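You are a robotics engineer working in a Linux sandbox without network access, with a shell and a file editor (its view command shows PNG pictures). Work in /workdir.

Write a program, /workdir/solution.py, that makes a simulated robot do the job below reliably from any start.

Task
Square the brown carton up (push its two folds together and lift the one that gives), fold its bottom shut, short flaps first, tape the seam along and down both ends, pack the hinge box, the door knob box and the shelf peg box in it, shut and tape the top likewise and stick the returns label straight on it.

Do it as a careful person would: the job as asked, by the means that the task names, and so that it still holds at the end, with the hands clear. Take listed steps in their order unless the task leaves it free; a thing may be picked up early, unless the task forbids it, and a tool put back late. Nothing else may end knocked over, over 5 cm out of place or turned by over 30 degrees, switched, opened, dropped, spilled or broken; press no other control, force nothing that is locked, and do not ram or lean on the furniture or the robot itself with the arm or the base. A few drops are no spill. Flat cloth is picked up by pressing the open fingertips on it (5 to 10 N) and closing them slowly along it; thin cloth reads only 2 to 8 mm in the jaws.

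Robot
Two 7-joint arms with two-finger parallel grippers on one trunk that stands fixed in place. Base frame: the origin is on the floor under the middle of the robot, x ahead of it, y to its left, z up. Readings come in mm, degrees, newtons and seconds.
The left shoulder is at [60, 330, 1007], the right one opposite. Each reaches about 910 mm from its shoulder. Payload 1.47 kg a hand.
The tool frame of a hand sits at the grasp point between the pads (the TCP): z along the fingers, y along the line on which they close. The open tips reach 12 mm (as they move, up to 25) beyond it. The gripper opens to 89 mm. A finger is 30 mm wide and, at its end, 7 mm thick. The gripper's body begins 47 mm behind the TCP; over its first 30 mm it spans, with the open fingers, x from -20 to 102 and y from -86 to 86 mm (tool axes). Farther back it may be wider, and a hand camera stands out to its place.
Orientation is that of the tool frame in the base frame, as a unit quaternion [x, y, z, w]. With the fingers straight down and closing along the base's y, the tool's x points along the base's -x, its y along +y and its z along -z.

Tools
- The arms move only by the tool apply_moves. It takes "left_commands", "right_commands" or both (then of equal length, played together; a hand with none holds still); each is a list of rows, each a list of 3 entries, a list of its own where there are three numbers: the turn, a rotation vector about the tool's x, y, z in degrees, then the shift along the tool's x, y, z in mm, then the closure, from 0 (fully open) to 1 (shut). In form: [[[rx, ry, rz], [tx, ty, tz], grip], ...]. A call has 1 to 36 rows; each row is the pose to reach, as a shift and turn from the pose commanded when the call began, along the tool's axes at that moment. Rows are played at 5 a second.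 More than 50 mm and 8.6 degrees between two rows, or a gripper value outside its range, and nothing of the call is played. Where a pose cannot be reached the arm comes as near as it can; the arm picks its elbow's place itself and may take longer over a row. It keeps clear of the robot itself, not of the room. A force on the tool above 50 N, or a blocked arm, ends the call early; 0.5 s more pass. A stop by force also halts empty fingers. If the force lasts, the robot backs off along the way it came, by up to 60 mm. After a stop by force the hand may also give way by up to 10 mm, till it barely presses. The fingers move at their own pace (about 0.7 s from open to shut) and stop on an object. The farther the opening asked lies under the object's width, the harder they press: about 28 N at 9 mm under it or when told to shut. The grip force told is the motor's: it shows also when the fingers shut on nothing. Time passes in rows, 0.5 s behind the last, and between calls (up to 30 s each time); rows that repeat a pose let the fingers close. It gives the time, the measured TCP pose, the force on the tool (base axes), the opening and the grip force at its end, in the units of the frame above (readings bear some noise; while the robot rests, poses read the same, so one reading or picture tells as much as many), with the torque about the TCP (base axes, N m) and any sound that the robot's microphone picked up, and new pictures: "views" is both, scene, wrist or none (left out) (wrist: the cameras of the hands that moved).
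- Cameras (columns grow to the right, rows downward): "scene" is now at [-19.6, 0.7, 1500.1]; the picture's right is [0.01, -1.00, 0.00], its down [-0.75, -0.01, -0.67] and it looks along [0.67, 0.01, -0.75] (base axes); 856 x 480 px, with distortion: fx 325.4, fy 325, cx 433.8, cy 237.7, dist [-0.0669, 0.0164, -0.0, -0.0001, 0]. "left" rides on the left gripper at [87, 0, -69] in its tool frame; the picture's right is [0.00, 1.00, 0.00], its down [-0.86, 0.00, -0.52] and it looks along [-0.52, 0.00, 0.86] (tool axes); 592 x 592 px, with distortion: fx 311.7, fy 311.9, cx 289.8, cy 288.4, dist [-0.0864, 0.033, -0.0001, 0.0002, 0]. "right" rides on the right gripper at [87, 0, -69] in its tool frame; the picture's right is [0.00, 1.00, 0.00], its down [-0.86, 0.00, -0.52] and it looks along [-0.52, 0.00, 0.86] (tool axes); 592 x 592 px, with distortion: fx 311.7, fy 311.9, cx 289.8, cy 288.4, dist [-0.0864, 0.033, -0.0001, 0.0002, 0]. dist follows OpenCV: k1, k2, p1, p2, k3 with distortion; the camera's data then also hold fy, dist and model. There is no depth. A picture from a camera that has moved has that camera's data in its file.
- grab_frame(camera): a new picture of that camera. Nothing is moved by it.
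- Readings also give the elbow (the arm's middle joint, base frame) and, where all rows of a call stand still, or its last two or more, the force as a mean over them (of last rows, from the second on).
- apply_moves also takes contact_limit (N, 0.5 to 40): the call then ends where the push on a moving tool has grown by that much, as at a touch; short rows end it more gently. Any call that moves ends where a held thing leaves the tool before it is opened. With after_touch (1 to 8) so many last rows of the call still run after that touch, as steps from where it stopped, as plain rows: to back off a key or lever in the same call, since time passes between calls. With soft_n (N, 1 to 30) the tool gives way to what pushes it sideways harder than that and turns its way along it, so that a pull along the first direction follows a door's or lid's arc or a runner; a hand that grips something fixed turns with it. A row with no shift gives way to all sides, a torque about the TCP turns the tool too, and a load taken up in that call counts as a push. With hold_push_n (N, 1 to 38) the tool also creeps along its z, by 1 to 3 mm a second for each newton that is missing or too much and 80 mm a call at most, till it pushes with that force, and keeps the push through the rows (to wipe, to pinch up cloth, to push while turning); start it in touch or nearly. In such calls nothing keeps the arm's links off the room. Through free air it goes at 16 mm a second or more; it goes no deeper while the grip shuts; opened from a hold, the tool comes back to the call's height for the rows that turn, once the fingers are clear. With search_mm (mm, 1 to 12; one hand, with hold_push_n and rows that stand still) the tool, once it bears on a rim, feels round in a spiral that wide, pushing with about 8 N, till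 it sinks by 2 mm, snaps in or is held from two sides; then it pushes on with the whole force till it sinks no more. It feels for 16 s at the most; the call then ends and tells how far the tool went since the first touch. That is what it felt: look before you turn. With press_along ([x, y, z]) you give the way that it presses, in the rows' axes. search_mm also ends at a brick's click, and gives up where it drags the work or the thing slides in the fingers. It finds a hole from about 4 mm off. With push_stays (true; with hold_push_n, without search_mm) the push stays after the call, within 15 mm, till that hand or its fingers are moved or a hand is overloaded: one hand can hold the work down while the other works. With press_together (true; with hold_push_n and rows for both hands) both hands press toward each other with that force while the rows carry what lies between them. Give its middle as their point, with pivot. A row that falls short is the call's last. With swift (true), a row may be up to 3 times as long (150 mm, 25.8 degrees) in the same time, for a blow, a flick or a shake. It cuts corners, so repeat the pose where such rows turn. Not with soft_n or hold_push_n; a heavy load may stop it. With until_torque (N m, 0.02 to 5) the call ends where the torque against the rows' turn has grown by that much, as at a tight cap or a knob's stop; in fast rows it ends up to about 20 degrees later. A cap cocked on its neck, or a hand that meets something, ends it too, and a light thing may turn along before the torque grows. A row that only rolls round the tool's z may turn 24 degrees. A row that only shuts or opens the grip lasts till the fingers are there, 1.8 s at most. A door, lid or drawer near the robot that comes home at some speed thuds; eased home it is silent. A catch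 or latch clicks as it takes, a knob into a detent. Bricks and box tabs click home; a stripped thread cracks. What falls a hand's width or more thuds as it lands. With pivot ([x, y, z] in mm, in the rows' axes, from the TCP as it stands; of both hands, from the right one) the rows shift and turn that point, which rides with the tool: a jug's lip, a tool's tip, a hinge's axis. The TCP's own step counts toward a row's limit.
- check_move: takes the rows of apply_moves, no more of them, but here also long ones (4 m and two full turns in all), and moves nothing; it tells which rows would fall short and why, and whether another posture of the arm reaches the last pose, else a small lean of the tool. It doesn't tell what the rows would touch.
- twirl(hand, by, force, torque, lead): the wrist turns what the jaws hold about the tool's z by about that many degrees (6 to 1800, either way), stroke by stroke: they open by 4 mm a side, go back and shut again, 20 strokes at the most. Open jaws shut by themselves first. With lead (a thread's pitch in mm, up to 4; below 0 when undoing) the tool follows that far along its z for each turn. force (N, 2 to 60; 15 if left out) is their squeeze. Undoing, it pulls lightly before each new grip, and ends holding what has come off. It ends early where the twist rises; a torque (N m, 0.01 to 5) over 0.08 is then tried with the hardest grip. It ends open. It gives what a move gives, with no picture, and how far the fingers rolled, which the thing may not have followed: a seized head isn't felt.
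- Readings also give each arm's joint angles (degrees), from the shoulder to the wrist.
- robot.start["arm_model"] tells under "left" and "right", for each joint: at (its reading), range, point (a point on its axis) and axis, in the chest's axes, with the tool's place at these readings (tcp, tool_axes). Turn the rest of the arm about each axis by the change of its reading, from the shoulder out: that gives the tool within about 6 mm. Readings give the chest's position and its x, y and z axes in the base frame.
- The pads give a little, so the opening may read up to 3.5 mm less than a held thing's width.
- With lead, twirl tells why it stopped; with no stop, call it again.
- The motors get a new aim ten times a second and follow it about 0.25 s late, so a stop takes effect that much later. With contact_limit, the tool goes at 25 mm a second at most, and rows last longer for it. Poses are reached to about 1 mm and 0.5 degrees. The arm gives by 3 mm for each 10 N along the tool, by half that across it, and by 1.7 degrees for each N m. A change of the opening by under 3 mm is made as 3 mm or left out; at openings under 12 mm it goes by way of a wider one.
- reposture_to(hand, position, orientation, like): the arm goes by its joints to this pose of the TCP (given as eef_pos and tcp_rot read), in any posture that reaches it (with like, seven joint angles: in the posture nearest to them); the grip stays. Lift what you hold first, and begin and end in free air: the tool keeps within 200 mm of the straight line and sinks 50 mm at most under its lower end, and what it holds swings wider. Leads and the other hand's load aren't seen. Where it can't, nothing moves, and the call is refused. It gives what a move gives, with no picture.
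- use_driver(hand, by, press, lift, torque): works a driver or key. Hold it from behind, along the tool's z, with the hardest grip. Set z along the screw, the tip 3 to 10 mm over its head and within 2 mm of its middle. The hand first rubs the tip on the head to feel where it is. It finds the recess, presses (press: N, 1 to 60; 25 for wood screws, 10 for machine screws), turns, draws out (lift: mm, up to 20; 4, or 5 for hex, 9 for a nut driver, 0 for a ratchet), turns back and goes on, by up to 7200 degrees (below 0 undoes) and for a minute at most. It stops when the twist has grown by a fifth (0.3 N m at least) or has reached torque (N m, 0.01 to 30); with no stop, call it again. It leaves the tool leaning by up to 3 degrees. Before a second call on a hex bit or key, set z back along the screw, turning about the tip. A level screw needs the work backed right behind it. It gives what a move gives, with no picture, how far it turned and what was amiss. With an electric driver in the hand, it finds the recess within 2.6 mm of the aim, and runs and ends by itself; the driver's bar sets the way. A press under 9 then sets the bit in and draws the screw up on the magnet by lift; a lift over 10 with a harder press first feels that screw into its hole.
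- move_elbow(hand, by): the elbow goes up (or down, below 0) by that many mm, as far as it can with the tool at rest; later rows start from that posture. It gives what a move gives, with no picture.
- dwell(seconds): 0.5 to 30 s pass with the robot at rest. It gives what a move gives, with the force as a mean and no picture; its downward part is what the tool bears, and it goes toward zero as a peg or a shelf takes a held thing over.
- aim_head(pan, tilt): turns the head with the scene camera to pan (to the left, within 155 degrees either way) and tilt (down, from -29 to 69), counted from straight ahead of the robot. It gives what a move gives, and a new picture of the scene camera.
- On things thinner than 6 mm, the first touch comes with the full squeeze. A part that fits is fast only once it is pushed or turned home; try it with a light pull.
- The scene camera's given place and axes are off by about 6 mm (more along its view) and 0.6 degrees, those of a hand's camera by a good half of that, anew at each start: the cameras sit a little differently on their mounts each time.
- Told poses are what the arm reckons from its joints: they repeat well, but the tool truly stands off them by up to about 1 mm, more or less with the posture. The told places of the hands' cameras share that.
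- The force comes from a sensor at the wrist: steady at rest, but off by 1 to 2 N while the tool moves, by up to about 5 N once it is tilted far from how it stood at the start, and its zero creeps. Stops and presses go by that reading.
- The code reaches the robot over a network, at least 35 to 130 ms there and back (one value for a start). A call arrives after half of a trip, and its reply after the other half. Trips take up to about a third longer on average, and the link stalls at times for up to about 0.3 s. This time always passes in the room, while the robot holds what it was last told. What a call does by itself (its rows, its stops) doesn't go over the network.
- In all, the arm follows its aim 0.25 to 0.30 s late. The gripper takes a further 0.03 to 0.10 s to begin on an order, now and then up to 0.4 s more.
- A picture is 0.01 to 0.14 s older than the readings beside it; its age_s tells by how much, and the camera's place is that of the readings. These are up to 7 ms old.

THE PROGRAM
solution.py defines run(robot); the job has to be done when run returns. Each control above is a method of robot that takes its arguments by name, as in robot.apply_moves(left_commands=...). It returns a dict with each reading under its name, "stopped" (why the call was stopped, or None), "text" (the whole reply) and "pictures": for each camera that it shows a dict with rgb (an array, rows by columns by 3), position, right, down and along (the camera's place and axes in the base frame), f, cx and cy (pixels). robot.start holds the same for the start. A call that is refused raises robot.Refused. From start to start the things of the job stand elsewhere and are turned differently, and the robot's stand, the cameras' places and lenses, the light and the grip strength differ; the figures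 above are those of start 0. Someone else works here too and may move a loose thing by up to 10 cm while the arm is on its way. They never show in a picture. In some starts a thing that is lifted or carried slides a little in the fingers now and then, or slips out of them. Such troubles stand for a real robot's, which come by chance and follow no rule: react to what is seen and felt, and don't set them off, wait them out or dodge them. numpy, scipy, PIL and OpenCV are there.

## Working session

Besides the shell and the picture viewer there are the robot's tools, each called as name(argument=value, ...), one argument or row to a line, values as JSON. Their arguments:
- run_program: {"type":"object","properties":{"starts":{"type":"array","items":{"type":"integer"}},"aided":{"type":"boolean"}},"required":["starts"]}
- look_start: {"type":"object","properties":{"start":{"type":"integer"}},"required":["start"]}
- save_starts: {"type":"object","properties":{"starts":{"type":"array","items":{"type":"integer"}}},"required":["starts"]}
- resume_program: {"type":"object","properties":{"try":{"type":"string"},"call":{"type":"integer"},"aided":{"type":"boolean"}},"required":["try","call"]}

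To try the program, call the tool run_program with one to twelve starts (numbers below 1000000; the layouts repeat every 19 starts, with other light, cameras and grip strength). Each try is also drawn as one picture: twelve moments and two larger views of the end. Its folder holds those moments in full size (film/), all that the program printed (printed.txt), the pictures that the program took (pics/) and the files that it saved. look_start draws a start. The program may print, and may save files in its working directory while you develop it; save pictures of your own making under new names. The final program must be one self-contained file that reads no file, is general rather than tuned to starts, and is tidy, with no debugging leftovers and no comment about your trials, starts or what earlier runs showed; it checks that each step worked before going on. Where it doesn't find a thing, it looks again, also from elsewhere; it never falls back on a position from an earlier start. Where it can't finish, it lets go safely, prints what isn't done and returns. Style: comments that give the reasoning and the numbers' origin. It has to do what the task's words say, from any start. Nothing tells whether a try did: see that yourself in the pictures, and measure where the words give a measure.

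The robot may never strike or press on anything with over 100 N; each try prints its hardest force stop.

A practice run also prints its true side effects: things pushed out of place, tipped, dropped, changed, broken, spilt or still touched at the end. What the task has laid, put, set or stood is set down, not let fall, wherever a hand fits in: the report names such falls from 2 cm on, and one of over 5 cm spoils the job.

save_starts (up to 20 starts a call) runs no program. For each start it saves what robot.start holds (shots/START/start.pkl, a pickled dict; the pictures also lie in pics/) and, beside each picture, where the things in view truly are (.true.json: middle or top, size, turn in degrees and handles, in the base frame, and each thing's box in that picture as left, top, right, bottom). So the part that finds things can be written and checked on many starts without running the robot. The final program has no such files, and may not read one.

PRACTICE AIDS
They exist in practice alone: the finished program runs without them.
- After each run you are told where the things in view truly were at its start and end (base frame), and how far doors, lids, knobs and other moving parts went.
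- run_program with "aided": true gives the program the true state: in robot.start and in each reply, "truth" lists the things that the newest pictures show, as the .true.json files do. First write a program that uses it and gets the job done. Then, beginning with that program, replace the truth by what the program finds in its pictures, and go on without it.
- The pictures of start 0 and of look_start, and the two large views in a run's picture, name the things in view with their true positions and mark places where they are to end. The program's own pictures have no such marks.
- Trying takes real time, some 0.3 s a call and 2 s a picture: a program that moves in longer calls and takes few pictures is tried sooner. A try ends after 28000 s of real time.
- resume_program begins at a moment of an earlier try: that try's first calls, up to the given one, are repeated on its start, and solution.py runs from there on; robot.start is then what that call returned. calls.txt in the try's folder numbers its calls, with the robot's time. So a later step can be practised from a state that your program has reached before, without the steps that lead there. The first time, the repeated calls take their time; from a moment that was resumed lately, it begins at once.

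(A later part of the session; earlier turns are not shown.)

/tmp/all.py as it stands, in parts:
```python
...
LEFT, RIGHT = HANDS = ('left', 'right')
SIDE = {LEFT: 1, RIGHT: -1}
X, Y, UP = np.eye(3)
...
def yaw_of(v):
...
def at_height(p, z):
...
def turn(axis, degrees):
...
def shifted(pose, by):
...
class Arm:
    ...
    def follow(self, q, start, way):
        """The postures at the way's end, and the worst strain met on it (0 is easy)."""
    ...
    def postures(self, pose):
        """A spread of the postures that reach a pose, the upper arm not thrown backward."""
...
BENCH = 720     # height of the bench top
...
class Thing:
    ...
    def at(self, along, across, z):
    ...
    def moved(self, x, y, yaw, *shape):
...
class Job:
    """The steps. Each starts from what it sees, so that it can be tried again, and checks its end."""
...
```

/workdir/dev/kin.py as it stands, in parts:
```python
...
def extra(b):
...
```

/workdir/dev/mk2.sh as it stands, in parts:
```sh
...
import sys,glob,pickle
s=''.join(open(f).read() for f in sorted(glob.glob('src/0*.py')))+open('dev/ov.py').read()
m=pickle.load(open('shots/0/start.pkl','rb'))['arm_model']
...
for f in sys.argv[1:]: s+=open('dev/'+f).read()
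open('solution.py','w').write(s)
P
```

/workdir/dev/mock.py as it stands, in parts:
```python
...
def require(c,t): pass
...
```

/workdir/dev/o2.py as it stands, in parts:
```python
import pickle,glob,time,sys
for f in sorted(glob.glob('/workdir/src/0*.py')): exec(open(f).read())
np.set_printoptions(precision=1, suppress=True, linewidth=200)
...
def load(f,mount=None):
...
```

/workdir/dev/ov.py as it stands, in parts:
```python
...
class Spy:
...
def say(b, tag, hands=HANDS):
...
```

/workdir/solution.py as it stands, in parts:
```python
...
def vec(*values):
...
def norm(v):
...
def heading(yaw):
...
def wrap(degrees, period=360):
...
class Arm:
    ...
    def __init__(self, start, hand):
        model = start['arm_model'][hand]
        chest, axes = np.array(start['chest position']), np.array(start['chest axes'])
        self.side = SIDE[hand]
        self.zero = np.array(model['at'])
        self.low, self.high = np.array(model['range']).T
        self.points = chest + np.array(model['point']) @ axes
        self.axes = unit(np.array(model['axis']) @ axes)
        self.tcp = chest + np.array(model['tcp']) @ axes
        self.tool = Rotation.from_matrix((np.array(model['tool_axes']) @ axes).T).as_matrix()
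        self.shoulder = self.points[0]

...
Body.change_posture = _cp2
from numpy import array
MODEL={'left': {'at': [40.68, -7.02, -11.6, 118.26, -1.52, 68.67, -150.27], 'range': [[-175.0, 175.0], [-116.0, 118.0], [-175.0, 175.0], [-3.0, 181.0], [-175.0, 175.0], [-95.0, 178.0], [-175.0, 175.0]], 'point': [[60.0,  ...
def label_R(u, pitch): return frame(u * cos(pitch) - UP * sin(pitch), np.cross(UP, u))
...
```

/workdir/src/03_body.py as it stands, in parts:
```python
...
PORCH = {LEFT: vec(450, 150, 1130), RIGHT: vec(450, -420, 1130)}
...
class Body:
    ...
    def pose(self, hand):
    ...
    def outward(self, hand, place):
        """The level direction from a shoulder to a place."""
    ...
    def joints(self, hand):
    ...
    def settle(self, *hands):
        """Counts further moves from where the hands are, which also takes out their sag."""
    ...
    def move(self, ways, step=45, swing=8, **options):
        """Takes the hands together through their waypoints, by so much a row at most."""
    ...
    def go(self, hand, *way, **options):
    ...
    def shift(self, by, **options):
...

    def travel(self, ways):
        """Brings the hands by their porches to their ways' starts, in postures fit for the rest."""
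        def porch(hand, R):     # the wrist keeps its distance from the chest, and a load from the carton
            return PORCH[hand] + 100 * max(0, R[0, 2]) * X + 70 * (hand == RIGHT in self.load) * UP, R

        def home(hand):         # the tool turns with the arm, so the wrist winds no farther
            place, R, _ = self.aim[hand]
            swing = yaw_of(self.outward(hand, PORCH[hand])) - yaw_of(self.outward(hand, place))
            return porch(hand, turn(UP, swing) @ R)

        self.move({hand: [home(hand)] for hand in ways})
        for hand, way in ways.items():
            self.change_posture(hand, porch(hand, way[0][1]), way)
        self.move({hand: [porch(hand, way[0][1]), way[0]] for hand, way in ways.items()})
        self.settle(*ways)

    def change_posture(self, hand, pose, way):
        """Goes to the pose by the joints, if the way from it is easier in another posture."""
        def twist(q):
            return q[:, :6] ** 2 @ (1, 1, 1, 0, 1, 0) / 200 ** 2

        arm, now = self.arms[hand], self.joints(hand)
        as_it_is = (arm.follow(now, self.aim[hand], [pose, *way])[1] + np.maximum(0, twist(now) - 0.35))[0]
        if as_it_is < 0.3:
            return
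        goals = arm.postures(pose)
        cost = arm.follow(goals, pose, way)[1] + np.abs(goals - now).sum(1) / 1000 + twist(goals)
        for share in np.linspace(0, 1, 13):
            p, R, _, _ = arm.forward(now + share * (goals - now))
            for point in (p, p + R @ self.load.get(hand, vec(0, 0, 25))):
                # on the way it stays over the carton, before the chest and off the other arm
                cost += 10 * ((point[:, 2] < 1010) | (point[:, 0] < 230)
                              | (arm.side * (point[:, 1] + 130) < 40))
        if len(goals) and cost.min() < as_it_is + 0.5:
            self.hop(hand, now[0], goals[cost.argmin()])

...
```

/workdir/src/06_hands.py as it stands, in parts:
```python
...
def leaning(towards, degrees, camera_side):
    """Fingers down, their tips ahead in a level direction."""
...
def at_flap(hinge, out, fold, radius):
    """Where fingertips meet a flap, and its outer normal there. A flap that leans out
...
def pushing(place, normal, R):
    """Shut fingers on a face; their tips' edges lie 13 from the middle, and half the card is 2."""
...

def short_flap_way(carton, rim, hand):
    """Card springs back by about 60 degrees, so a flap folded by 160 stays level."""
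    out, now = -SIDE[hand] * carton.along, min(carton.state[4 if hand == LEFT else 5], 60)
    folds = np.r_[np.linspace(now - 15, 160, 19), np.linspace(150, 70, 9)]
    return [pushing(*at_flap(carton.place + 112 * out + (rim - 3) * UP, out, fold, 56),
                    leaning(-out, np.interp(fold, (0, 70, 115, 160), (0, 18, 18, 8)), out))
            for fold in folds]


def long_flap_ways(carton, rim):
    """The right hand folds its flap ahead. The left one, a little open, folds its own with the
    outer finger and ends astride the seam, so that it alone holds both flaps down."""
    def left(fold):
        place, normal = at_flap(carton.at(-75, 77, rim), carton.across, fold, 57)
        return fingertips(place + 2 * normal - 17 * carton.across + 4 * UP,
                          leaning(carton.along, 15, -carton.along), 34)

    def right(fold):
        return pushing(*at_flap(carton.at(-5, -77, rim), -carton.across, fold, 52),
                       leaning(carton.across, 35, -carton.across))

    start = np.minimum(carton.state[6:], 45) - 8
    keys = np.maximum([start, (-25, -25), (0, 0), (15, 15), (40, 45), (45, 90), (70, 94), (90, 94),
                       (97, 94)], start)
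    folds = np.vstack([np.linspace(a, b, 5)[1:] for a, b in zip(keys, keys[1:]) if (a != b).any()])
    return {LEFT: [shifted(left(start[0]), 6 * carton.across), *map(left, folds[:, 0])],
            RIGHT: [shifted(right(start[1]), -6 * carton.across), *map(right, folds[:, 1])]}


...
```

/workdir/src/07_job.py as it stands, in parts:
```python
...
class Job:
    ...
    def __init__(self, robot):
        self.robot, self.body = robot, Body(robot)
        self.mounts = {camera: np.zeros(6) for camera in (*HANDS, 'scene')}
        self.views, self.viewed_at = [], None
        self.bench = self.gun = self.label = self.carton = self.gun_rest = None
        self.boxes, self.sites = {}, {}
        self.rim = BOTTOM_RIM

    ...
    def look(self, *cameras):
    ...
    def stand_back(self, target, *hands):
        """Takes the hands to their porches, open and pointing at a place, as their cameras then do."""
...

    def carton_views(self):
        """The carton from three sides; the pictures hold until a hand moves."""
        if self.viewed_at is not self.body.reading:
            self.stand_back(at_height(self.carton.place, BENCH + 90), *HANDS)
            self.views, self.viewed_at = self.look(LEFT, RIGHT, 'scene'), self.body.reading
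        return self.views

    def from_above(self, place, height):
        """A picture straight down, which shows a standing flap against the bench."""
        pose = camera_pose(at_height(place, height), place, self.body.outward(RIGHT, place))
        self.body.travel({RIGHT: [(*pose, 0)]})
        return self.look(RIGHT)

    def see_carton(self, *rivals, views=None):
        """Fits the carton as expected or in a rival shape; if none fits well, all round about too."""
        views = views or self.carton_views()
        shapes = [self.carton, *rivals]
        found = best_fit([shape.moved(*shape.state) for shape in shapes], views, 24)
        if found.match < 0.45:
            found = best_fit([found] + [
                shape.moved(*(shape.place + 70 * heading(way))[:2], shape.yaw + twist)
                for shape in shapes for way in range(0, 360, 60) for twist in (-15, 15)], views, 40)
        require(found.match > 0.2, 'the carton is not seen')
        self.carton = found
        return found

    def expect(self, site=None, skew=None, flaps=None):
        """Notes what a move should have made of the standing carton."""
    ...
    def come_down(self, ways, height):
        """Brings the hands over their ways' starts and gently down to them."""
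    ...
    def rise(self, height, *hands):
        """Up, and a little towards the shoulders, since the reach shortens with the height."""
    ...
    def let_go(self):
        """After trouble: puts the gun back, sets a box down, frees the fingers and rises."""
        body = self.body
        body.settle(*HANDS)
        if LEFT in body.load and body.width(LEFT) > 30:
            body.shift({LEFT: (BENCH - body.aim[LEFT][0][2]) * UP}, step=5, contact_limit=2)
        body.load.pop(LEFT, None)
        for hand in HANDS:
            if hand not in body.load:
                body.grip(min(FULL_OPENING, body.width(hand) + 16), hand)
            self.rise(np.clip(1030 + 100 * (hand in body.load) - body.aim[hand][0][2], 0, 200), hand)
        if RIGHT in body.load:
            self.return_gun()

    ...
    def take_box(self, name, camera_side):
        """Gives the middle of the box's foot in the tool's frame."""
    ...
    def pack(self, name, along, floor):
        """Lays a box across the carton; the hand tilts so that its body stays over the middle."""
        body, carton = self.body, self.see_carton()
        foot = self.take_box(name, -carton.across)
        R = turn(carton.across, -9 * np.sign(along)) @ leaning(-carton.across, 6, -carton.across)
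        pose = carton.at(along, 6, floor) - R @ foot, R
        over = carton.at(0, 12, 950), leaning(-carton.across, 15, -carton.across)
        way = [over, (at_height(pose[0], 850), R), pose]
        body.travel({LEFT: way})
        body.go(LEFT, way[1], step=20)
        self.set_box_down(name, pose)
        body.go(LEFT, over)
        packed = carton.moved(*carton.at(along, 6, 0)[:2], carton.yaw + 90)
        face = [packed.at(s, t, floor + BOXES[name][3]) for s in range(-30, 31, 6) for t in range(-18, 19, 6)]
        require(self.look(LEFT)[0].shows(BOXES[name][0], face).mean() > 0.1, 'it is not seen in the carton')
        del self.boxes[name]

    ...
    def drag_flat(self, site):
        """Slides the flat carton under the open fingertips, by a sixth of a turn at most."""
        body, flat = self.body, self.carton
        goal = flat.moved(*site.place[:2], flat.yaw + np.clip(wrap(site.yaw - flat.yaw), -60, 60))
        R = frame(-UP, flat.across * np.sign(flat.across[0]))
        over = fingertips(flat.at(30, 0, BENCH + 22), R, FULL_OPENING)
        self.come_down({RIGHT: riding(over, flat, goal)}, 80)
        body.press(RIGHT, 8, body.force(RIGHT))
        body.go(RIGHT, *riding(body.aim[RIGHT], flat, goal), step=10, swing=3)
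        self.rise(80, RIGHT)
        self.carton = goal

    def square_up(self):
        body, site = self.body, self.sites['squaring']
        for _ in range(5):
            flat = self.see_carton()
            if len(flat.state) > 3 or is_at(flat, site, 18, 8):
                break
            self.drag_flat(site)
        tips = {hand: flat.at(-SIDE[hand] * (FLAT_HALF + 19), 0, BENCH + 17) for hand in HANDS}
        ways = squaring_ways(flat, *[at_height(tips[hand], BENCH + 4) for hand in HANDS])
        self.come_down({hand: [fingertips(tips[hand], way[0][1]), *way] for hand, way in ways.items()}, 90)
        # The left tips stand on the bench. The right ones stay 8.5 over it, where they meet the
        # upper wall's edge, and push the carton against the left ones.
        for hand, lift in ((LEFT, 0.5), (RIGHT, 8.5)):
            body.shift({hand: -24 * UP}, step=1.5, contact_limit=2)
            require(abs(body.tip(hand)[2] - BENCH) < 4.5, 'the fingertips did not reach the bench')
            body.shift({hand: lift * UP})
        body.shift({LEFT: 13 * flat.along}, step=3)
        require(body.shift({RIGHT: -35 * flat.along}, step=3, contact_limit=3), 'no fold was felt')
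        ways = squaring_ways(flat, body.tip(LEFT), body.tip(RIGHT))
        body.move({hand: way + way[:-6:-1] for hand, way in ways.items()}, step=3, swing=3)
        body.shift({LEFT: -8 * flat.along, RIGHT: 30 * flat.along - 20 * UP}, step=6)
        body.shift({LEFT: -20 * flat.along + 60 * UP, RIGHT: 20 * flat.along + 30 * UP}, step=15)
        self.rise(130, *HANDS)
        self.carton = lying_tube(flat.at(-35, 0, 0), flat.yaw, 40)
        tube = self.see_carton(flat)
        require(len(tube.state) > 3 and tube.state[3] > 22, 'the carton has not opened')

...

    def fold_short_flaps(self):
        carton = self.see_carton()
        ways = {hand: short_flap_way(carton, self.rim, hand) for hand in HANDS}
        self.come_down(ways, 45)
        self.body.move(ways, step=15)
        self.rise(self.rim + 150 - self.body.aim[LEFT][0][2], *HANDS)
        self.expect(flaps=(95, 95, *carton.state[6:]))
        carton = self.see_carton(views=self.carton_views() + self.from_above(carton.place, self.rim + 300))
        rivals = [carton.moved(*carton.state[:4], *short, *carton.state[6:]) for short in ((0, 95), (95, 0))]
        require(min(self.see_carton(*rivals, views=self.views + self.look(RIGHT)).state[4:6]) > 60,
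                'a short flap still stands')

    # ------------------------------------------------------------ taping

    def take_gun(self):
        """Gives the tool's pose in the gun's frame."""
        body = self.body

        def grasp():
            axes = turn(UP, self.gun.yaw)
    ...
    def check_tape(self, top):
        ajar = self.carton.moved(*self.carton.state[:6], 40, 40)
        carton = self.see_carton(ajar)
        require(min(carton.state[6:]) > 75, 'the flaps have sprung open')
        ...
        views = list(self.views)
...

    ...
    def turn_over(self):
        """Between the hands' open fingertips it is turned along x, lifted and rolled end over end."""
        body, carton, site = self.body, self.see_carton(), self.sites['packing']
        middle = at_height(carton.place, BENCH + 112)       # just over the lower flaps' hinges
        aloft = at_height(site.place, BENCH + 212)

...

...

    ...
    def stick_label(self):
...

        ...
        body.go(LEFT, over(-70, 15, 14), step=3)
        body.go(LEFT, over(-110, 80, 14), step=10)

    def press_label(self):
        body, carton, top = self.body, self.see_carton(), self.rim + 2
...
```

```bash
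cd /workdir; python3 - <<'E'
f='/workdir/src/03_body.py'; s=open(f).read()
old=s[s.index('    def travel('):s.index('    def change_posture')]
new='''    def porch(self, hand, pose):
        """The porch's pose for a work pose: the tool turns with the arm, so the wrist need not."""
        swing = yaw_of(self.outward(hand, PORCH[hand])) - yaw_of(self.outward(hand, pose[0]))
        R = turn(UP, swing) @ pose[1]
        # a level hand keeps its wrist off the chest, and the gun hangs clear of the carton
        return PORCH[hand] + 100 * max(0, R[0, 2]) * X + 70 * (hand == RIGHT in self.load) * UP, R

    def travel(self, ways):
        """Brings the hands by their porches to their ways' starts, in postures fit for the rest."""
        self.move({hand: [self.porch(hand, self.aim[hand])] for hand in ways})
        for hand, way in ways.items():
            self.change_posture(hand, self.porch(hand, way[0]), way)
        self.move({hand: [self.porch(hand, way[0]), way[0]] for hand, way in ways.items()})
        self.settle(*ways)

'''
s=s.replace(old,new)
open(f,'w').write(s)
E
export OMP_NUM_THREADS=1 OPENBLAS_NUM_THREADS=1; python3 dev/mock.py 1.5 0 1 2
```

```text
0 squaring the carton up l 2.5 lim@stand_back+2 p=[ 455  150 1130] q=[ -44  -24   46  108   35   87 -172]
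0 standing it up l 2.4 lim@stand_up+15 p=[ 543  150 1130] q=[  -9  -22   27  126 -172   -1  106]
0 shutting and taping the bott l 3.7 sing@shut_and_tape+38 p=[ 650  -48 1056] q=[   1   73   99   32  -46   94 -169]
0 shutting and taping the bott r 4.1 in@return_gun+2 p=[ 504 -420 1200] q=[-61 -51  46 132   2  36 163]
0 packing the door knob box l 9.7 miss@stand_back+2 p=[ 490   83 1085] q=[-75  17 110 106  -6  69 -43]
0 shutting and taping the top l 2.4 low@shut_and_tape+34 p=[621 -89 862] q=[ -14   88   88   68  -49   66 -166]
0 shutting and taping the top r 5.2 in@return_gun+2 p=[ 504 -420 1200] q=[-73 -62  51 131  25  40 146]
0 sticking the label on l 3.3 in@stick_label+25 p=[ 538 -163  857] q=[ 67  36 -18 111  24 -10  85]
0 pressing the label down r 16.3 miss@stand_back+2 p=[ 527 -205  967] q=[-71  -3  88 119  -4  57  59]
0 calls 374 rows 3216
  cpu 7
1 squaring the carton up l 5.7 sing@square_up+19 p=[670 -79 739] q=[  21   84   48   28  -43   74 -149]
1 standing it up l 6.5 lim@stand_up+16 p=[ 520 -228  820] q=[  -8   85   71  100 -175   37   25]
1 shutting and taping the bott l 3.7 sing@shut_and_tape+38 p=[ 650  -48 1056] q=[   1   73   99   32  -47   94 -169]
1 shutting and taping the bott r 4.1 in@return_gun+2 p=[ 504 -420 1200] q=[-61 -51  46 132   2  36 163]
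1 shutting and taping the top l 2.4 low@shut_and_tape+34 p=[621 -89 862] q=[ -14   88   88   68  -49   66 -166]
1 shutting and taping the top r 5.2 in@return_gun+2 p=[ 489 -382 1189] q=[-65 -66  49 136  27  40 143]
1 sticking the label on l 4.7 in@stick_label+23 p=[ 570 -187  993] q=[ 30  68  84  43  81 -67 -49]
1 pressing the label down l 1.8 lim@stand_back+2 p=[ 519  150 1130] q=[-36  58 121 107  89 -89 -23]
1 pressing the label down r 16.6 miss@stand_back+2 p=[ 527 -205  967] q=[-71  -5  87 119  -2  57  57]
1 calls 386 rows 3403
  cpu 7
2 squaring the carton up l 2.7 lim@stand_back+2 p=[ 454  150 1130] q=[ -45  -24   47  107   35   88 -173]
2 standing it up l 2.5 lim@stand_up+15 p=[ 543  150 1130] q=[  -9  -22   27  126 -172   -1  107]
2 shutting and taping the bott l 3.7 sing@shut_and_tape+38 p=[ 650  -48 1056] q=[   1   73   99   32  -46   94 -168]
2 shutting and taping the bott r 4.1 in@return_gun+2 p=[ 504 -420 1200] q=[-61 -51  46 132   2  36 163]
2 packing the door knob box l 10.0 miss@stand_back+2 p=[ 490   83 1085] q=[-75  17 110 106  -6  69 -43]
2 shutting and taping the top l 2.4 low@shut_and_tape+34 p=[621 -89 862] q=[ -14   88   88   68  -49   66 -166]
2 shutting and taping the top r 5.2 in@return_gun+2 p=[ 504 -420 1200] q=[-73 -62  51 131  25  40 146]
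2 sticking the label on l 4.7 in@stick_label+23 p=[ 570 -187  993] q=[ 30  67  82  43  83 -66 -49]
2 pressing the label down r 26.2 miss@stand_back+2 p=[ 527 -205  967] q=[-74  -3  90 119  -4  57  59]
2 calls 379 rows 3309
  cpu 7
```

```bash
cd /workdir; cat > dev/ov2.py <<'E'
import io, marshal, types
def _dump(o):
    class P(pickle.Pickler):
        def persistent_id(s, x):
            if isinstance(x, type) and globals().get(x.__name__) is x: return ('g', x.__name__)
            if isinstance(x, types.FunctionType) and x.__globals__ is globals(): return ('f', marshal.dumps(x.__code__), _dump([c.cell_contents for c in x.__closure__ or ()]))
    f = io.BytesIO(); P(f).dump(o); return f.getvalue()
def _load(b):
    class U(pickle.Unpickler):
        def persistent_load(s, p):
            return globals()[p[1]] if p[0] == 'g' else types.FunctionType(marshal.loads(p[1]), globals(), closure=tuple(types.CellType(v) for v in _load(p[2])))
    return U(io.BytesIO(b)).load()
def true_carton(T, c):
    if 'brown carton' not in T: return ''
    t = T['brown carton']; p = vec(*t['centre']); yaw = c.yaw + wrap(t['yaw'] - c.yaw, 180)
    th = [T[k]['now'] if 'back' not in k else 180 - T[k]['now'] for k in (f'brown carton {w} wall' for w in ('left', 'right', 'back')) if k in T]; th = th[0] if th else np.nan
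    flipped = abs(wrap(t['yaw'] - c.yaw)) > 90; fl = ''
    if len(c.state) == 3: p = p + 75 * heading(yaw)
    elif len(c.state) > 4:
        if flipped: th = 180 - th
        p = p + 75 * heading(yaw + (90 if th != th else th)); e = 'top' if flipped else 'bottom'
        fl = [int(T[k]['now']) if k in T else '?' for k in (f'brown carton {w} {e} flap' for w in (('right', 'left') if flipped else ('left', 'right')) + ('back', 'front'))]
    return f"err {c.state[:3] - (*p[:2], yaw)} th={th:.0f} {fl} z={t['centre'][2]:.0f} tilt={t['tilt']}".replace("'", '')
_sc = Job.see_carton
def _sc2(j, *rivals, views=None):
    fresh = j.viewed_at is not j.body.reading or views or rivals
    if not views and j.viewed_at is not j.body.reading: j.robot.T = {}
    exp = j.carton; t0 = time.process_time()
    try: c = _sc(j, *rivals, views=views)
    finally: open(f'{j.robot.n:04d}_fit.pkl', 'wb').write(_dump((exp, rivals, j.carton, [v.picture['n'] for v in views or j.views], j.mounts)))
    if fresh: print(f'  see #{j.robot.n} m={c.match:.2f} {c.state.round().astype(int)} d={norm(c.place - exp.place):.0f}/{c.yaw - exp.yaw:.0f}', true_carton(j.robot.T, c))
    return c
Job.see_carton = _sc2
_fa = Job.find_again
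def _fa2(j, thing, views, taken):
    c = _fa(j, thing, views, taken)
    if norm(c.place - thing.place) > 4 or c.match < .6: print(f'  again #{j.robot.n} {c.colours[0]} m={c.match:.2f} {c.state} moved {norm(c.place - thing.place):.0f}')
    return c
Job.find_again = _fa2
_lk = Job.look
def _lk2(j, *cams):
    out = []
    for c in cams: out += _lk(j, c); out[-1].picture['n'] = f'{j.robot.n:04d}_{c}'
    return out
Job.look = _lk2
_cs = Job.choose_sites
def _cs2(j):
    _cs(j); print('  found', *[f'{t.state.round().astype(int)}{t.match:.2f}' for t in (j.gun, j.carton, j.label, *j.boxes.values())]); print('  sites', *[s.state.round().astype(int) for s in j.sites.values()])
Job.choose_sites = _cs2
_st = Job.steps
RESUME = None
def _st2(j):
    def wrapped(i, text, step):
        def f():
            print(f'[{i}] {text} #{j.robot.n} t={j.robot.t:.0f} wall={time.time() - T0:.0f}')
            S = {k: v for k, v in vars(j).items() if k not in ('robot', 'body', 'views', 'viewed_at')}
            if S['bench'] is not None: S['bench'] = np.c_[cv2.convexHull(S['bench'][:, :2].astype(np.float32))[:, 0]] @ np.eye(3)[:2]
            open(f'state_{j.robot.n}.pkl', 'wb').write(pickle.dumps((j.robot.n, i, _dump((S, j.body.aim, j.body.load)))))
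            if i >= LAST: raise SystemExit
            try: step()
            except Trouble: say(j.body, 'at trouble'); j.robot.grab_frame(camera='scene'); raise
        return f
    first = 0
    if RESUME:
        j.robot.n, first, blob = pickle.loads(base64.b64decode(RESUME)); S, j.body.aim, j.body.load = _load(blob); vars(j).update(S)
    return [(t, wrapped(i, t, s)) for i, (t, s) in enumerate(_st(j))][first:]
Job.steps = _st2
_run = run; T0 = time.time(); LAST = 99
def run(robot):
    if RESUME: robot.start['arm_model'] = MODEL
    try: _run(Spy(robot))
    except SystemExit: pass
    except Exception: traceback.print_exc(file=sys.stdout)
    print('end wall', round(time.time() - T0))
E
cat > dev/mk3.sh <<'E'
#!/bin/bash
# mk3.sh [run callno] [LAST=n] [extra.py] : whole program with overlay, optionally resuming
cd /workdir; python3 - "$@" <<'P'
import sys,glob,pickle,base64,re
s=''.join(open(f).read() for f in sorted(glob.glob('src/0*.py')))+open('dev/ov.py').read()+open('dev/ov2.py').read()
a=sys.argv[1:]; rest=[x for x in a if '=' in x or x.endswith('.py')]; a=[x for x in a if x not in rest]
if a:
    d=glob.glob(f'runs/{a[0]}*')[0]; n=int(d.split('start')[1].split('_')[0])
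    s+='from numpy import array\nMODEL='+repr(pickle.load(open(f'shots/{n%19}/start.pkl','rb'))['arm_model'])+'\n'
    s+='RESUME='+repr(base64.b64encode(open(f'{d}/state_{a[1]}.pkl','rb').read()))+'\n'; print(d)
for x in rest: s+=(open('dev/'+x).read() if x.endswith('.py') else x+'\n')
open('solution.py','w').write(s); compile(s,'s','exec')
P
E
chmod +x dev/mk3.sh; dev/mk3.sh
```

```text
(no output)
```

run_program(
  starts=[0],
  aided=true,
)

```text
start 0: the program ran to its end; ended at 312 s after 170 calls; force stops 3, the hardest at 53 N; side effects: none; picture: runs/058_start0/film.png
truly, at the start (base frame, mm): brown carton middle [629.0, -155.0, 722.0], turned -90.0 degrees; hinge box middle [530.0, 106.0, 738.0], turned -142.0 degrees; brown carton inside top [584.0, -155.0, 798.0], turned -90.0 degrees; door knob box middle [532.0, 223.0, 739.0], turned 119.0 degrees; shelf peg box middle [667.0, 103.0, 735.0], turned 161.0 degrees; returns label middle [791.0, 58.0, 795.0], turned -121.0 degrees; brown carton back bottom flap middle [539.0, -305.0, 731.0], turned to 0.0 degrees (shut 90.0, open 0.0); brown carton front bottom flap middle [540.0, -155.0, 722.0], turned to 0.0 degrees (shut 90.0, open 0.0); brown carton left bottom flap middle [544.0, -120.0, 728.0], turned to 0.0 degrees (shut 90.0, open 0.0); brown carton back wall middle [628.0, -305.0, 731.0], turned to 178.0 degrees (shut 90.0, open 0.0); brown carton left wall middle [629.0, -120.0, 728.0], turned to 2.0 degrees (shut 90.0, open 0.0)
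truly, at the end (base frame, mm): brown carton middle [646.0, -115.0, 854.0], turned 11.0 degrees; hinge box middle [530.0, 106.0, 738.0], turned -142.0 degrees; brown carton inside top [627.0, -40.0, 898.0], turned 11.0 degrees; door knob box middle [532.0, 223.0, 739.0], turned 119.0 degrees; shelf peg box middle [667.0, 103.0, 735.0], turned 161.0 degrees; returns label middle [793.0, 62.0, 795.0], turned -126.0 degrees; brown carton front bottom flap middle [639.0, -115.0, 943.0], turned to 1.2 degrees (shut 90.0, open 0.0); brown carton back bottom flap middle [615.0, 32.0, 942.0], turned to 5.6 degrees (shut 90.0, open 0.0); brown carton left bottom flap middle [555.0, -56.0, 906.0], turned to 72.4 degrees (shut 90.0, open 0.0); brown carton right bottom flap middle [702.0, -24.0, 908.0], turned to 87.2 degrees (shut 90.0, open 0.0); brown carton back wall middle [621.0, 37.0, 854.0], turned to 92.4 degrees (shut 90.0, open 0.0); brown carton left wall middle [524.0, -61.0, 846.0], turned to 87.6 degrees (shut 90.0, open 0.0); brown carton right wall middle [743.0, -17.0, 862.0], turned to 87.6 degrees (shut 90.0, open 0.0); brown carton front top flap middle [652.0, -114.0, 766.0], turned to 0.6 degrees (shut 90.0, open 0.0); brown carton left top flap middle [530.0, -60.0, 761.0], turned to -1.2 degrees (shut 90.0, open 0.0); brown carton back top flap middle [629.0, 33.0, 766.0], turned to 6.6 degrees (shut 90.0, open 0.0)
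truly, parts that move: brown carton back bottom flap turns from 90 (shut) to 0 (open) degrees: 0 at the start, -7.2 to 16.1 on the way, 5.6 at the end; brown carton front bottom flap turns from 90 (shut) to 0 (open) degrees: 0 at the start, -1.5 to 6.3 on the way, 1.2 at the end; brown carton left bottom flap turns from 90 (shut) to 0 (open) degrees: 0 at the start, -0.1 to 73.7 on the way, 72.4 at the end; brown carton back wall turns from 90 (shut) to 0 (open) degrees: 178 at the start, 78.9 to 178 on the way, 92.4 at the end; brown carton left wall turns from 90 (shut) to 0 (open) degrees: 2 at the start, 2 to 101.1 on the way, 87.6 at the end; brown carton back top flap turns from 90 (shut) to 0 (open) degrees: 0 at the start, -0.1 to 13.4 on the way, 6.6 at the end; brown carton front top flap turns from 90 (shut) to 0 (open) degrees: 0 at the start, -0.1 to 2.6 on the way, 0.6 at the end; brown carton right bottom flap turns from 90 (shut) to 0 (open) degrees: -0 at the start, -0 to 87.7 on the way, 87.2 at the end
```

```bash
cd /workdir; dev/L
```

```text
runs/058_start0
[0] finding the things #0 t=0 wall=0
  found [ 574 -587   10]0.80 [ 628 -228  -90]0.72 [790  60 -31]1.00 [ 529  107 -142]0.75 [531 223 -61]0.82 [ 667  104 -199]0.92
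  sites [ 628 -228  -94] [ 605 -170  -80] [ 605 -170  -35] [ 590 -130    0]
[1] clearing room for the carton #15 t=20 wall=25
[2] squaring the carton up #15 t=20 wall=25
  see #20 m=0.92 [ 628 -228  -90] d=1/-0 err [-1.5  2.3 -0. ] th=2  z=722 tilt=0
  hops #21+2 l [ 27 -28 -17 135  54  46 -73] -> [ -21  -14   36  102   15   87 -160] strain 0.8
  hops #38+2 l [ -36  -21   41  108   31   85 -170] -> [  66  -39  -45  132   13   44 -161] strain 0.2
  see #44 m=0.71 [ 629 -192  -90   39] d=2/0 err [-0.7  2.8  0.3] th=38  z=722 tilt=0
[3] standing it up #44 t=92 wall=128
  hops #45+8 l [  65  -39  -45  132   13   43 -161] -> [  -6  -22   24  127 -164    0   97] strain 2.2
  hops #63+1 l [-94  50 126 125 -18  56 -33] -> [-97  54 126 134 -28  39 -35] strain 0.0
  see #68 m=0.70 [ 621 -115  -79   45    3   -1    1   -1] d=9/1 err [3.8 4.7 0.5] th=46 [0, 0, 0, 0] z=846 tilt=90
[4] setting its walls square #68 t=132 wall=174
  hops #69+1 l [-97  55 126 134 -29  39 -34] -> [-89  56 125 125 -26  58 -26] strain 0.0
  hops #78+1 l [-90  55 126 125 -25  57 -27] -> [-94  61 123 135 -27  39 -37] strain 0.0
  see #83 m=0.73 [ 610 -173  -80   90    2    3    2    1] d=2/-0 err [3.  1.5 0.3] th=90 [0, 0, 0, 0] z=846 tilt=90
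[5] turning the carton to shut its bottom #83 t=163 wall=219
  hops #84+2 l [-94  61 123 135 -27  39 -37] -> [-53  49 123 101 -56 105 -94] strain 0.2
  hops #93+4 l [-48  40 114  93 -48 111 -51] -> [ -18    4   16   99 -131  -68   12] strain 0.0
  see #101 m=0.75 [ 604 -173  -40   90    1    3    1    2] d=3/0 err [0.8 0.9 0.2] th=90 [0, 0, 0, 0] z=846 tilt=90
[6] folding the bottom's short flaps #101 t=195 wall=261
  hops #102+4 l [ -18    5   16   98 -131  -68   12] -> [ -64   35  116   97  -32   98 -149] strain 0.0
  hops #106+4 r [-17 -14 -16 116  44  81 -91] -> [ -7 -14  -5 105  -1  89  46] strain 0.7
  hops #115+1 l [ -76   43  127  112  -43   81 -146] -> [ -78   74  125  126  -48   64 -162] strain 0.3
  see #123 m=0.60 [ 596 -166  -40   90   97   96    1   -2] d=11/-0 err [ 1.3  4.  -0.2] th=88 [72, 87, 0, -1] z=846 tilt=90
  see #124 m=0.61 [ 596 -167  -40   90   99   97    1   -2] d=0/0 err [1.3 3.8 0. ] th=88 [72, 87, 0, -1] z=846 tilt=90
[7] shutting and taping the bottom #124 t=235 wall=313
  hops #125+1 l [ -78   74  125  126  -48   64 -161] -> [ -77   74  125  125  -48   65 -161] strain 0.2
  see #130 m=0.66 [ 595 -168  -41   90  100   97    0   -4] d=1/-1 err [ 0.3  2.8 -1.3] th=88 [72, 87, 0, -1] z=846 tilt=90
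  hops #131+1 l [ -77   74  125  125  -48   65 -161] -> [ -67   50  125  108  -47   90 -150] strain 0.0
  STOP #135 stopped in row 17 (right hand): the force on the tool passed its limit at 52 N (the readings are from after th
  at trouble #135 t=258 |l p=[577. -66. 976.] e=[0. 0. 0.] F=[1.7 3.9 2. ] w=34.5 |r p=[ 563. -228.  960.] e=[0. 0. 0.] F=[ 0.4 -3.1  1.2]
Trouble in shutting and taping the bottom: stopped in row 17 (right hand): the force on the tool passed its limit at 52 N (the readings are from after the stop); the commanded pose is now the measured one
[7] shutting and taping the bottom #140 t=263 wall=348
  see #145 m=0.64 [ 623 -107  -23   88  100   98    6    0] d=67/19 err [1.7 5.6 0.4] th=88 [73, 87, 4, 0] z=846 tilt=90
  hops #146+1 l [ -74   79  126  124  -50   69 -156] -> [ -72   42  125  108  -44   86 -138] strain 0.0
  STOP #150 stopped in row 18 (right hand): the force on the tool passed its limit at 52 N (the readings are from after th
  at trouble #150 t=282 |l p=[574. -25. 976.] e=[0. 0. 0.] F=[0.6 4.6 2.3] w=34.8 |r p=[ 613. -182.  951.] e=[0. 0. 0.] F=[ 1.2 -3.3 -0.3]
Trouble in shutting and taping the bottom: stopped in row 18 (right hand): the force on the tool passed its limit at 52 N (the readings are from after the stop); the commanded pose is now the measured one
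[7] shutting and taping the bottom #155 t=287 wall=383
  see #160 m=0.41 [640 -59  -6  87 100  98  19 -14] d=50/17 err [1.8 7.6 0.4] th=88 [73, 87, 5, 1] z=846 tilt=83
  hops #161+1 l [ -79   69  126  125  -48   63 -142] -> [ -58   51  125  105  -56   99 -114] strain 0.0
  STOP #165 stopped in row 17 (right hand): the force on the tool passed its limit at 53 N (the readings are from after th
  at trouble #165 t=307 |l p=[566.  -9. 972.] e=[0. 0. 0.] F=[-0.8  3.3  1.7] w=35.1 |r p=[ 652. -150.  967.] e=[0. 0. 0.] F=[ 1.7 -3.5  1.5]
Trouble in shutting and taping the bottom: stopped in row 17 (right hand): the force on the tool passed its limit at 53 N (the readings are from after the stop); the commanded pose is now the measured one
Not done: shutting and taping the bottom; turning it over; spreading its flaps; packing the hinge box; packing the door knob box; packing the shelf peg box; turning the carton to shut its top; folding the top's short fla
end wall 418
```

```bash
cd /workdir; ls runs/058_start0/film; dev/M 3 1.6 330,90,660,330 "0123_* 0136_scene.png 0151_scene.png 0166_scene.png"; cd runs/058_start0; python3 ../../dev/mont.py a 3 1.5 0122_scene.png@330,90,660,330 0121_scene.png@330,90,660,330 0136_scene.png@330,90,660,330 0151_scene.png@330,90,660,330 0166_scene.png@330,90,660,330; ls *.png | tr '\n' ' '
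```

```text
00_0s.png
01_20s.png
02_34s.png
03_72s.png
04_92s.png
05_124s.png
06_141s.png
07_173s.png
08_207s.png
09_255s.png
10_282s.png
11_312s.png
0001_scene.png 0005_left.png 0006_right.png 0008_left.png 0009_right.png 0011_left.png 0012_right.png 0015_scene.png 0018_left.png 0019_right.png 0020_scene.png 0042_left.png 0043_right.png 0044_scene.png 0066_left.png 0067_right.png 0068_scene.png 0081_left.png 0082_right.png 0083_scene.png 0099_left.png 0100_right.png 0101_scene.png 0118_left.png 0119_right.png 0120_scene.png 0123_right.png 0124_right.png 0128_left.png 0129_right.png 0130_scene.png 0136_scene.png 0143_left.png 0144_right.png 0145_scene.png 0151_scene.png 0158_left.png 0159_right.png 0160_scene.png 0166_scene.png film.png 
```

View /workdir/v/a.png

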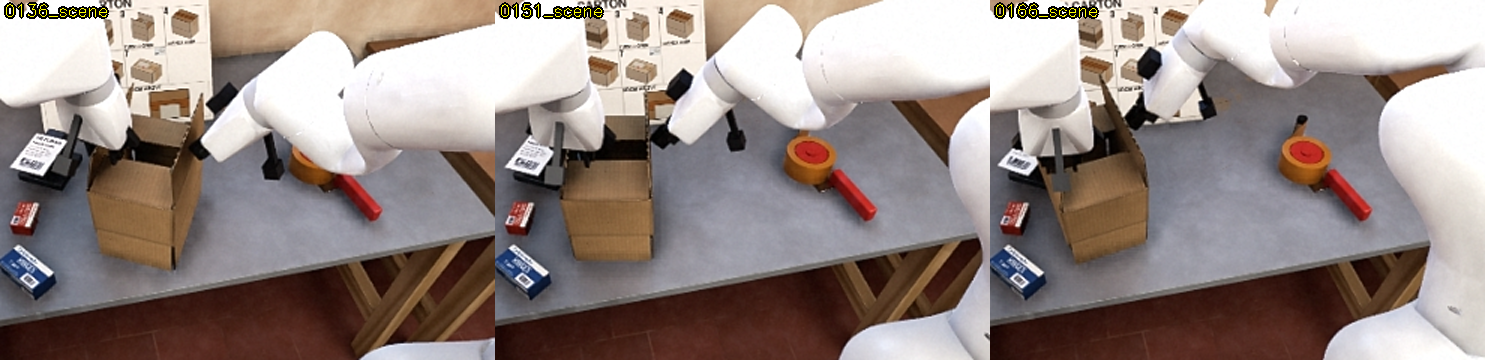

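```bash
cd /workdir; for f in $(grep -l "phi 16[08]" runs/0*/log.txt runs/0*/printed.txt 2>/dev/null); do echo $f; grep -v "^\[" $f | grep -A1 -E "^phi|^\(|spun" | grep -v "^--" | sed -E 's/p=\[[^]]*\]//g; s/C \[[^]]*\]//; s/gun.*//; s/ +/ /g' | cut -c1-150 | head -44; done
```

```text
runs/027_start0/log.txt
phi 110 t=143.7 | l e=[-0.7 -0.7 0.5] F=[0.3 0.1 2.1] | r e=[-0.3 0.2 0.8] F=[-0.1 -0.1 1.8]
phi 140 t=145.4 | l e=[-0.9 -2.1 1.6] F=[-0.2 -2.1 2.5] | r e=[-0.2 -0. 1.5] F=[0.2 1.3 3.1]
phi 150 t=147.0 | l e=[-1.3 -2.6 1.7] F=[-0.6 -2.2 3.3] | r e=[-0.2 0.1 0.8] F=[0.2 1.6 2.1]
 [2] y-90 t90; th=88.1; b:L149 R150 F0 B-0; t:L-1 R0 B0
phi 158 t=148.8 | l e=[-0.6 -1.2 -0.3] F=[ 0. -2.2 1.8] | r e=[-0.3 -0.2 1.1] F=[0. 2. 2.4]
 [3] y-90 t90; th=88.1; b:L160 R158 F0 B-0; t:L-1 R0 B0
phi 120 t=151.4 | l e=[-0.1 -0.3 0.3] F=[ 0. -1.2 1.1] | r e=[ 0. -0.1 -0. ] F=[0.3 0.2 1.9]
phi 80 t=153.0 | l e=[ 0. -0.9 -0.1] F=[-0.6 -0.1 0.4] | r e=[-0.2 -0.5 -0.7] F=[0.4 0.1 0. ]
 [4] y-90 t90; th=88.1; b:L90 R89 F0 B-0; t:L-1 R0 B0
phi 120 t=154.8 | l e=[-0.5 -0.9 0.2] F=[-0.2 -0.5 1.6] | r e=[-0.3 -0.2 -0.3] F=[0.9 0.8 1.4]
phi 160 t=156.4 | l e=[-0.8 -0.7 -0.1] F=[-0.1 -2.3 2.2] | r e=[-0.5 0.6 -0.2] F=[0.8 1.9 1.5]
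phi 168 t=158.1 | l e=[-0.5 -1.4 0.9] F=[-0.3 -2.6 1.8] | r e=[-0.2 -0.2 -0.3] F=[0.2 2.3 1.9]
 [5] y-90 t90; th=88; b:L169 R169 F0 B-0; t:L-1 R0 B1
phi 120 t=159.9 | l e=[ 0. -0.3 0.6] F=[ 0.1 -0.7 1.3] | r e=[ 0.6 -1. 0.3] F=[0.4 0.1 1. ]
phi 80 t=161.5 | l e=[-0.2 -0.5 0.1] F=[-0.5 -0.2 0.3] | r e=[-0.5 -0.4 -0.2] F=[0.1 0.1 0. ]
 [6] y-91 t90; th=88; b:L97 R96 F0 B-0; t:L-1 R0 B1
runs/049_start0/log.txt
spun t=482.4 | l e=[ 0.3 -0.8 0.5] F=[-0.1 -0.9 0.2] w=3.6 | r e=[ 0.5 -0.2 -0.3] F=[1.4 0.3 0.6] w=3.6
 [2] y138 t90; th=87.4; b:L90 R90 B90; t:L0 R0 F-49 B-48
phi 40 t=494.0 | l e=[-0.1 -0.1 0.6] F=[-2.8 3. 0.5] | r e=[ 1.4 -1.4 1.4] F=[ 1.6 -3.3 1.5]
 [3] y138 t90; th=87.4; b:L90 R90; t:L38 R39 F-49 B-48
phi 90 t=496.2 | l e=[ 0.9 -0.3 2.8] F=[0. 1.5 4.3] | r e=[ 1. -0.4 2.8] F=[ 0.4 -1.5 4.2]
 [4] y138 t90; th=87.4; b:L90 R90; t:L85 R83 F-49 B-48
phi 130 t=498.4 | l e=[ 0.7 -1.2 2.5] F=[0.1 0.1 3.2] | r e=[-0.2 1.9 1.9] F=[-0.8 0.3 4.1]
 [5] y138 t90; th=87.4; b:L90 R90; t:L129 R126 F-49 B-48
phi 160 t=500.8 | l e=[ 0.6 -1.1 1. ] F=[ 0.4 -2.3 0.9] | r e=[-0.1 2.2 0.1] F=[-0.8 2.8 1.7]
 [6] y138 t90; th=87.4; b:L90 R90; t:L160 R159 F-49 B-48
phi 120 t=503.0 | l e=[-0.3 0.5 0.5] F=[0.3 0.1 0.5] | r e=[ 0.7 -0.1 0.3] F=[0.1 0.9 1. ]
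 [7] y138 t90; th=87.4; b:L90 R90; t:L121 R119 F-49 B-48
phi 70 t=505.1 | l e=[ 0.1 -0.4 -0.1] F=[-0.7 0.5 -0.7] | r e=[ 0.2 -0.5 -0.3] F=[0.3 0.3 0.1]
 [8] y138 t90; th=87.4; b:L90 R90; t:L85 R84 F-49 B-48
(-25, -25) t=517.0 | l e=[ 0.2 -0.2 -0.3] F=[-0.2 0.9 -0.1] w=33.9 | r e=[-0.3 -0. -1. ] F=[ 0.1 0.1 -0.4]
 [11] y138 t90; th=87.4; b:L90 R90; t:L85 R84 F-35 B-32; 
(0, 0) t=519.0 | l e=[-0. 0.7 -0.5] F=[ 0.6 2.2 -1.3] w=34.5 | r e=[ 0.2 -0.4 -0.8] F=[-0.6 -1.9 0.1]
 [12] y140 t90; th=87.4; b:L90 R90; t:L85 R84 F-2 B-1; 
(15, 15) t=521.0 | l e=[1. 1.1 0.7] F=[ 1.5 3. -0.4] w=34.5 | r e=[ 0.2 -1. -1.1] F=[-1.7 -2.8 0.2]
 [13] y141 t90; th=88; b:L90 R90; t:L85 R85 F12 B10; 
(40, 45) t=523.0 | l e=[ 1.2 -0. 2.5] F=[1.1 1.7 2.8] w=34.5 | r e=[ 0.1 -0.3 0.5] F=[-2.1 -1.4 1.2]
 [14] y144 t90; th=89; b:L90 R90; t:L87 R86 F40 B34; 
(45, 90) t=525.0 | l e=[1.1 0.4 2.5] F=[2. 1.5 2.7] w=34.5 | r e=[-0. 0.8 3.9] F=[-4.2 -1.2 7.7]
 [15] y145 t90; th=89; b:L90 R90; t:L89 R89 F85 B39; 
(70, 94) t=526.9 | l e=[ 0.9 -1.7 4.4] F=[1.3 0.5 4.7] w=34.5 | r e=[-0.1 0.5 4.5] F=[-3.9 -0.7 7.9]
 [16] y145 t90; th=89; b:L90 R90; t:L90 R90 F89 B63; 
(90, 94) t=528.9 | l e=[-0.4 -2.5 4. ] F=[ 0.9 -0.9 4.7] w=33.9 | r e=[-0.1 0.6 4.2] F=[-3.3 -0.6 7.5]
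 [17] y145 t90; th=89; b:L90 R90; t:L90 R90 F89 B84; 
(97, 94) t=530.9 | l e=[-0.9 -2.7 5.3] F=[-0.4 -0.2 5.8] w=33.9 | r e=[-0.1 0.6 4. ] F=[-2.7 -0.4 6.3]
 [18] y145 t90; th=89; b:L90 R90; t:L90 R90 F90 B90; 
```

```bash
cd /workdir; cat > dev/ed.py <<'E'
import glob
def sub(old,new,count=1):
    hits=[f for f in sorted(glob.glob('/workdir/src/0*.py')) if old in open(f).read()]
    assert len(hits)==1,(len(hits),old[:70]); s=open(hits[0]).read(); assert count==0 or s.count(old)==count,(s.count(old),old[:70]); open(hits[0],'w').write(s.replace(old,new))
def cut(start,end,new):
    hits=[f for f in sorted(glob.glob('/workdir/src/0*.py')) if start in open(f).read()]
    assert len(hits)==1,(len(hits),start[:70]); s=open(hits[0]).read(); assert s.count(start)==1,start; a=s.index(start); b=s.index(end,a+1) if end else len(s); open(hits[0],'w').write(s[:a]+new+s[b:])
E
python3 - <<'E'
exec(open('/workdir/dev/ed.py').read())
cut('def short_flap_way','def long_flap_ways','''def short_flap_way(carton, rim, hand):
    """Card springs back by about 72 degrees, so a flap folded by 166 stays level. At the end the
    finger lies along the flap and presses on its hinge, which centres a carton that has slid."""
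    out, now = -SIDE[hand] * carton.along, min(carton.state[4 if hand == LEFT else 5], 60)
    way = [pushing(*at_flap(carton.place + 112 * out + (rim - 3) * UP, out, fold,
                            np.interp(fold, (120, 166), (56, 51))),
                   leaning(-out, np.interp(fold, (0, 70, 115, 166), (0, 18, 18, 12)), out))
           for fold in np.linspace(now - 15, 166, 19)]
    return [*way, shifted(way[-1], 4 * out)]


''')
cut('    def change_posture','        for share in np.linspace(0, 1, 13)','''    def change_posture(self, hand, pose, way):
        """Goes to the pose by the joints, if the way from it is easier in another posture."""
        def burden(q, start):
            twist = q[:, :6] ** 2 @ (1, 1, 1, 0, 1, 0) / 200 ** 2
            return arm.follow(q, start, [pose, *way])[1] + twist

        arm, now = self.arms[hand], self.joints(hand)
        as_it_is = burden(now, self.aim[hand])[0]
        if as_it_is < 0.7:
            return
        goals = arm.postures(pose)
        cost = burden(goals, pose) + np.abs(goals - now).sum(1) / 1000
''')
sub('cost.min() < as_it_is + 0.5','cost.min() < as_it_is - 0.15')
sub('''        self.views, self.viewed_at = [], None
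''','''        self.views, self.seen = [], None
''')
cut('    def carton_views','    def from_above','''    def carton_views(self):
        """The carton from three sides; the pictures hold until it is handled."""
        if self.carton is not self.seen:
            self.stand_back(at_height(self.carton.place, BENCH + 90), *HANDS)
            self.views = self.look(LEFT, RIGHT, 'scene')
        return self.views

''')
sub('''        views = views or self.carton_views()
        shapes''','''        views = self.views = views or self.carton_views()
        shapes''')
sub('''        self.carton = found
        return found''','''        self.carton = self.seen = found
        return found''')
sub('''        body = self.body
        body.settle(*HANDS)
''','''        body, self.seen = self.body, None
        body.settle(*HANDS)
''')
cut('    def fold_short_flaps','    # ------------------------------------------------------------ taping','''    def fold_short_flaps(self):
        body, carton = self.body, self.see_carton()
        ways = {hand: short_flap_way(carton, self.rim, hand) for hand in HANDS}
        self.come_down(ways, 45)
        body.move(ways, step=15)
        body.shift({hand: 8 * SIDE[hand] * carton.along for hand in HANDS})
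        body.shift({hand: 80 * UP + 20 * SIDE[hand] * carton.along for hand in HANDS}, step=15)
        self.rise(110, *HANDS)
        long_flaps = carton.state[6:]
        self.expect(flaps=(95, 95, *long_flaps))
        carton = self.see_carton(views=self.carton_views() + self.from_above(carton.place, self.rim + 300))
        rivals = [carton.moved(*carton.state[:4], *short) for short in ((0, 95), (95, 0))]
        require(min(self.see_carton(*rivals).state[4:6]) > 60, 'a short flap still stands')

''')
sub('''        body.move(ways, step=15)
        body.shift({RIGHT: 100 * UP - 60 * carton.across})''','''        require(not body.move(ways, step=15, contact_limit=20), 'the long flaps do not give')
        body.shift({RIGHT: 100 * UP - 60 * carton.across})''')
sub('''        body.move({hand: way + way[:-6:-1] for hand, way in ways.items()}, step=3, swing=3)
''','''        body.move({hand: way[:5] for hand, way in ways.items()}, step=3)
        body.move({hand: way[5:] for hand, way in ways.items()}, step=6, swing=4)
        body.move({hand: way[:-6:-1] for hand, way in ways.items()}, step=10, swing=5)
''')
cut('''        body, carton = self.body, self.see_carton()
        foot = self.take_box(name, -carton.across)''','''        body.go(LEFT, way[1], step=20)''','''        def way_in():
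            R = turn(carton.across, -9 * np.sign(along)) @ leaning(-carton.across, 6, -carton.across)
            place = carton.at(along, 6, floor) - R @ foot
            return [(carton.at(0, 12, 950), leaning(-carton.across, 15, -carton.across)),
                    (at_height(place, 850), R), (place, R)]

        body, carton = self.body, self.carton
        self.stand_back(at_height(carton.place, BENCH + 90), RIGHT)
        foot = self.take_box(name, -carton.across)
        body.travel({LEFT: way_in()})
        carton = self.see_carton(views=self.look(RIGHT, 'scene'))
        over, entering, pose = way_in()
''')
sub('body.go(LEFT, way[1], step=20)','body.go(LEFT, over, entering, step=20)')
sub('''        body, carton, site = self.body, self.see_carton(), self.sites['packing']
''','''        self.seen = None
        body, carton, site = self.body, self.see_carton(), self.sites['packing']
''') if 0 else None
sub('''        ajar = self.carton.moved(*self.carton.state[:6], 40, 40)
''','''        self.seen, ajar = None, self.carton.moved(*self.carton.state[:6], 40, 40)
''')
sub('''        body.go(LEFT, over(-110, 80, 14), step=10)
''','''        body.go(LEFT, over(-110, 80, 14), step=10)
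        self.seen = None
''')
sub('''        self.rise(80, RIGHT)
        self.carton_views()''','''        self.rise(80, RIGHT)
        self.stand_back(at_height(carton.place, top), RIGHT)''')
E
sed -i 's/j.viewed_at is not j.body.reading/j.seen is not j.carton/; s/'"'viewed_at'"'/'"'seen'"'/' dev/ov2.py; dev/mk3.sh 058 101
```

```text
runs/058_start0
```

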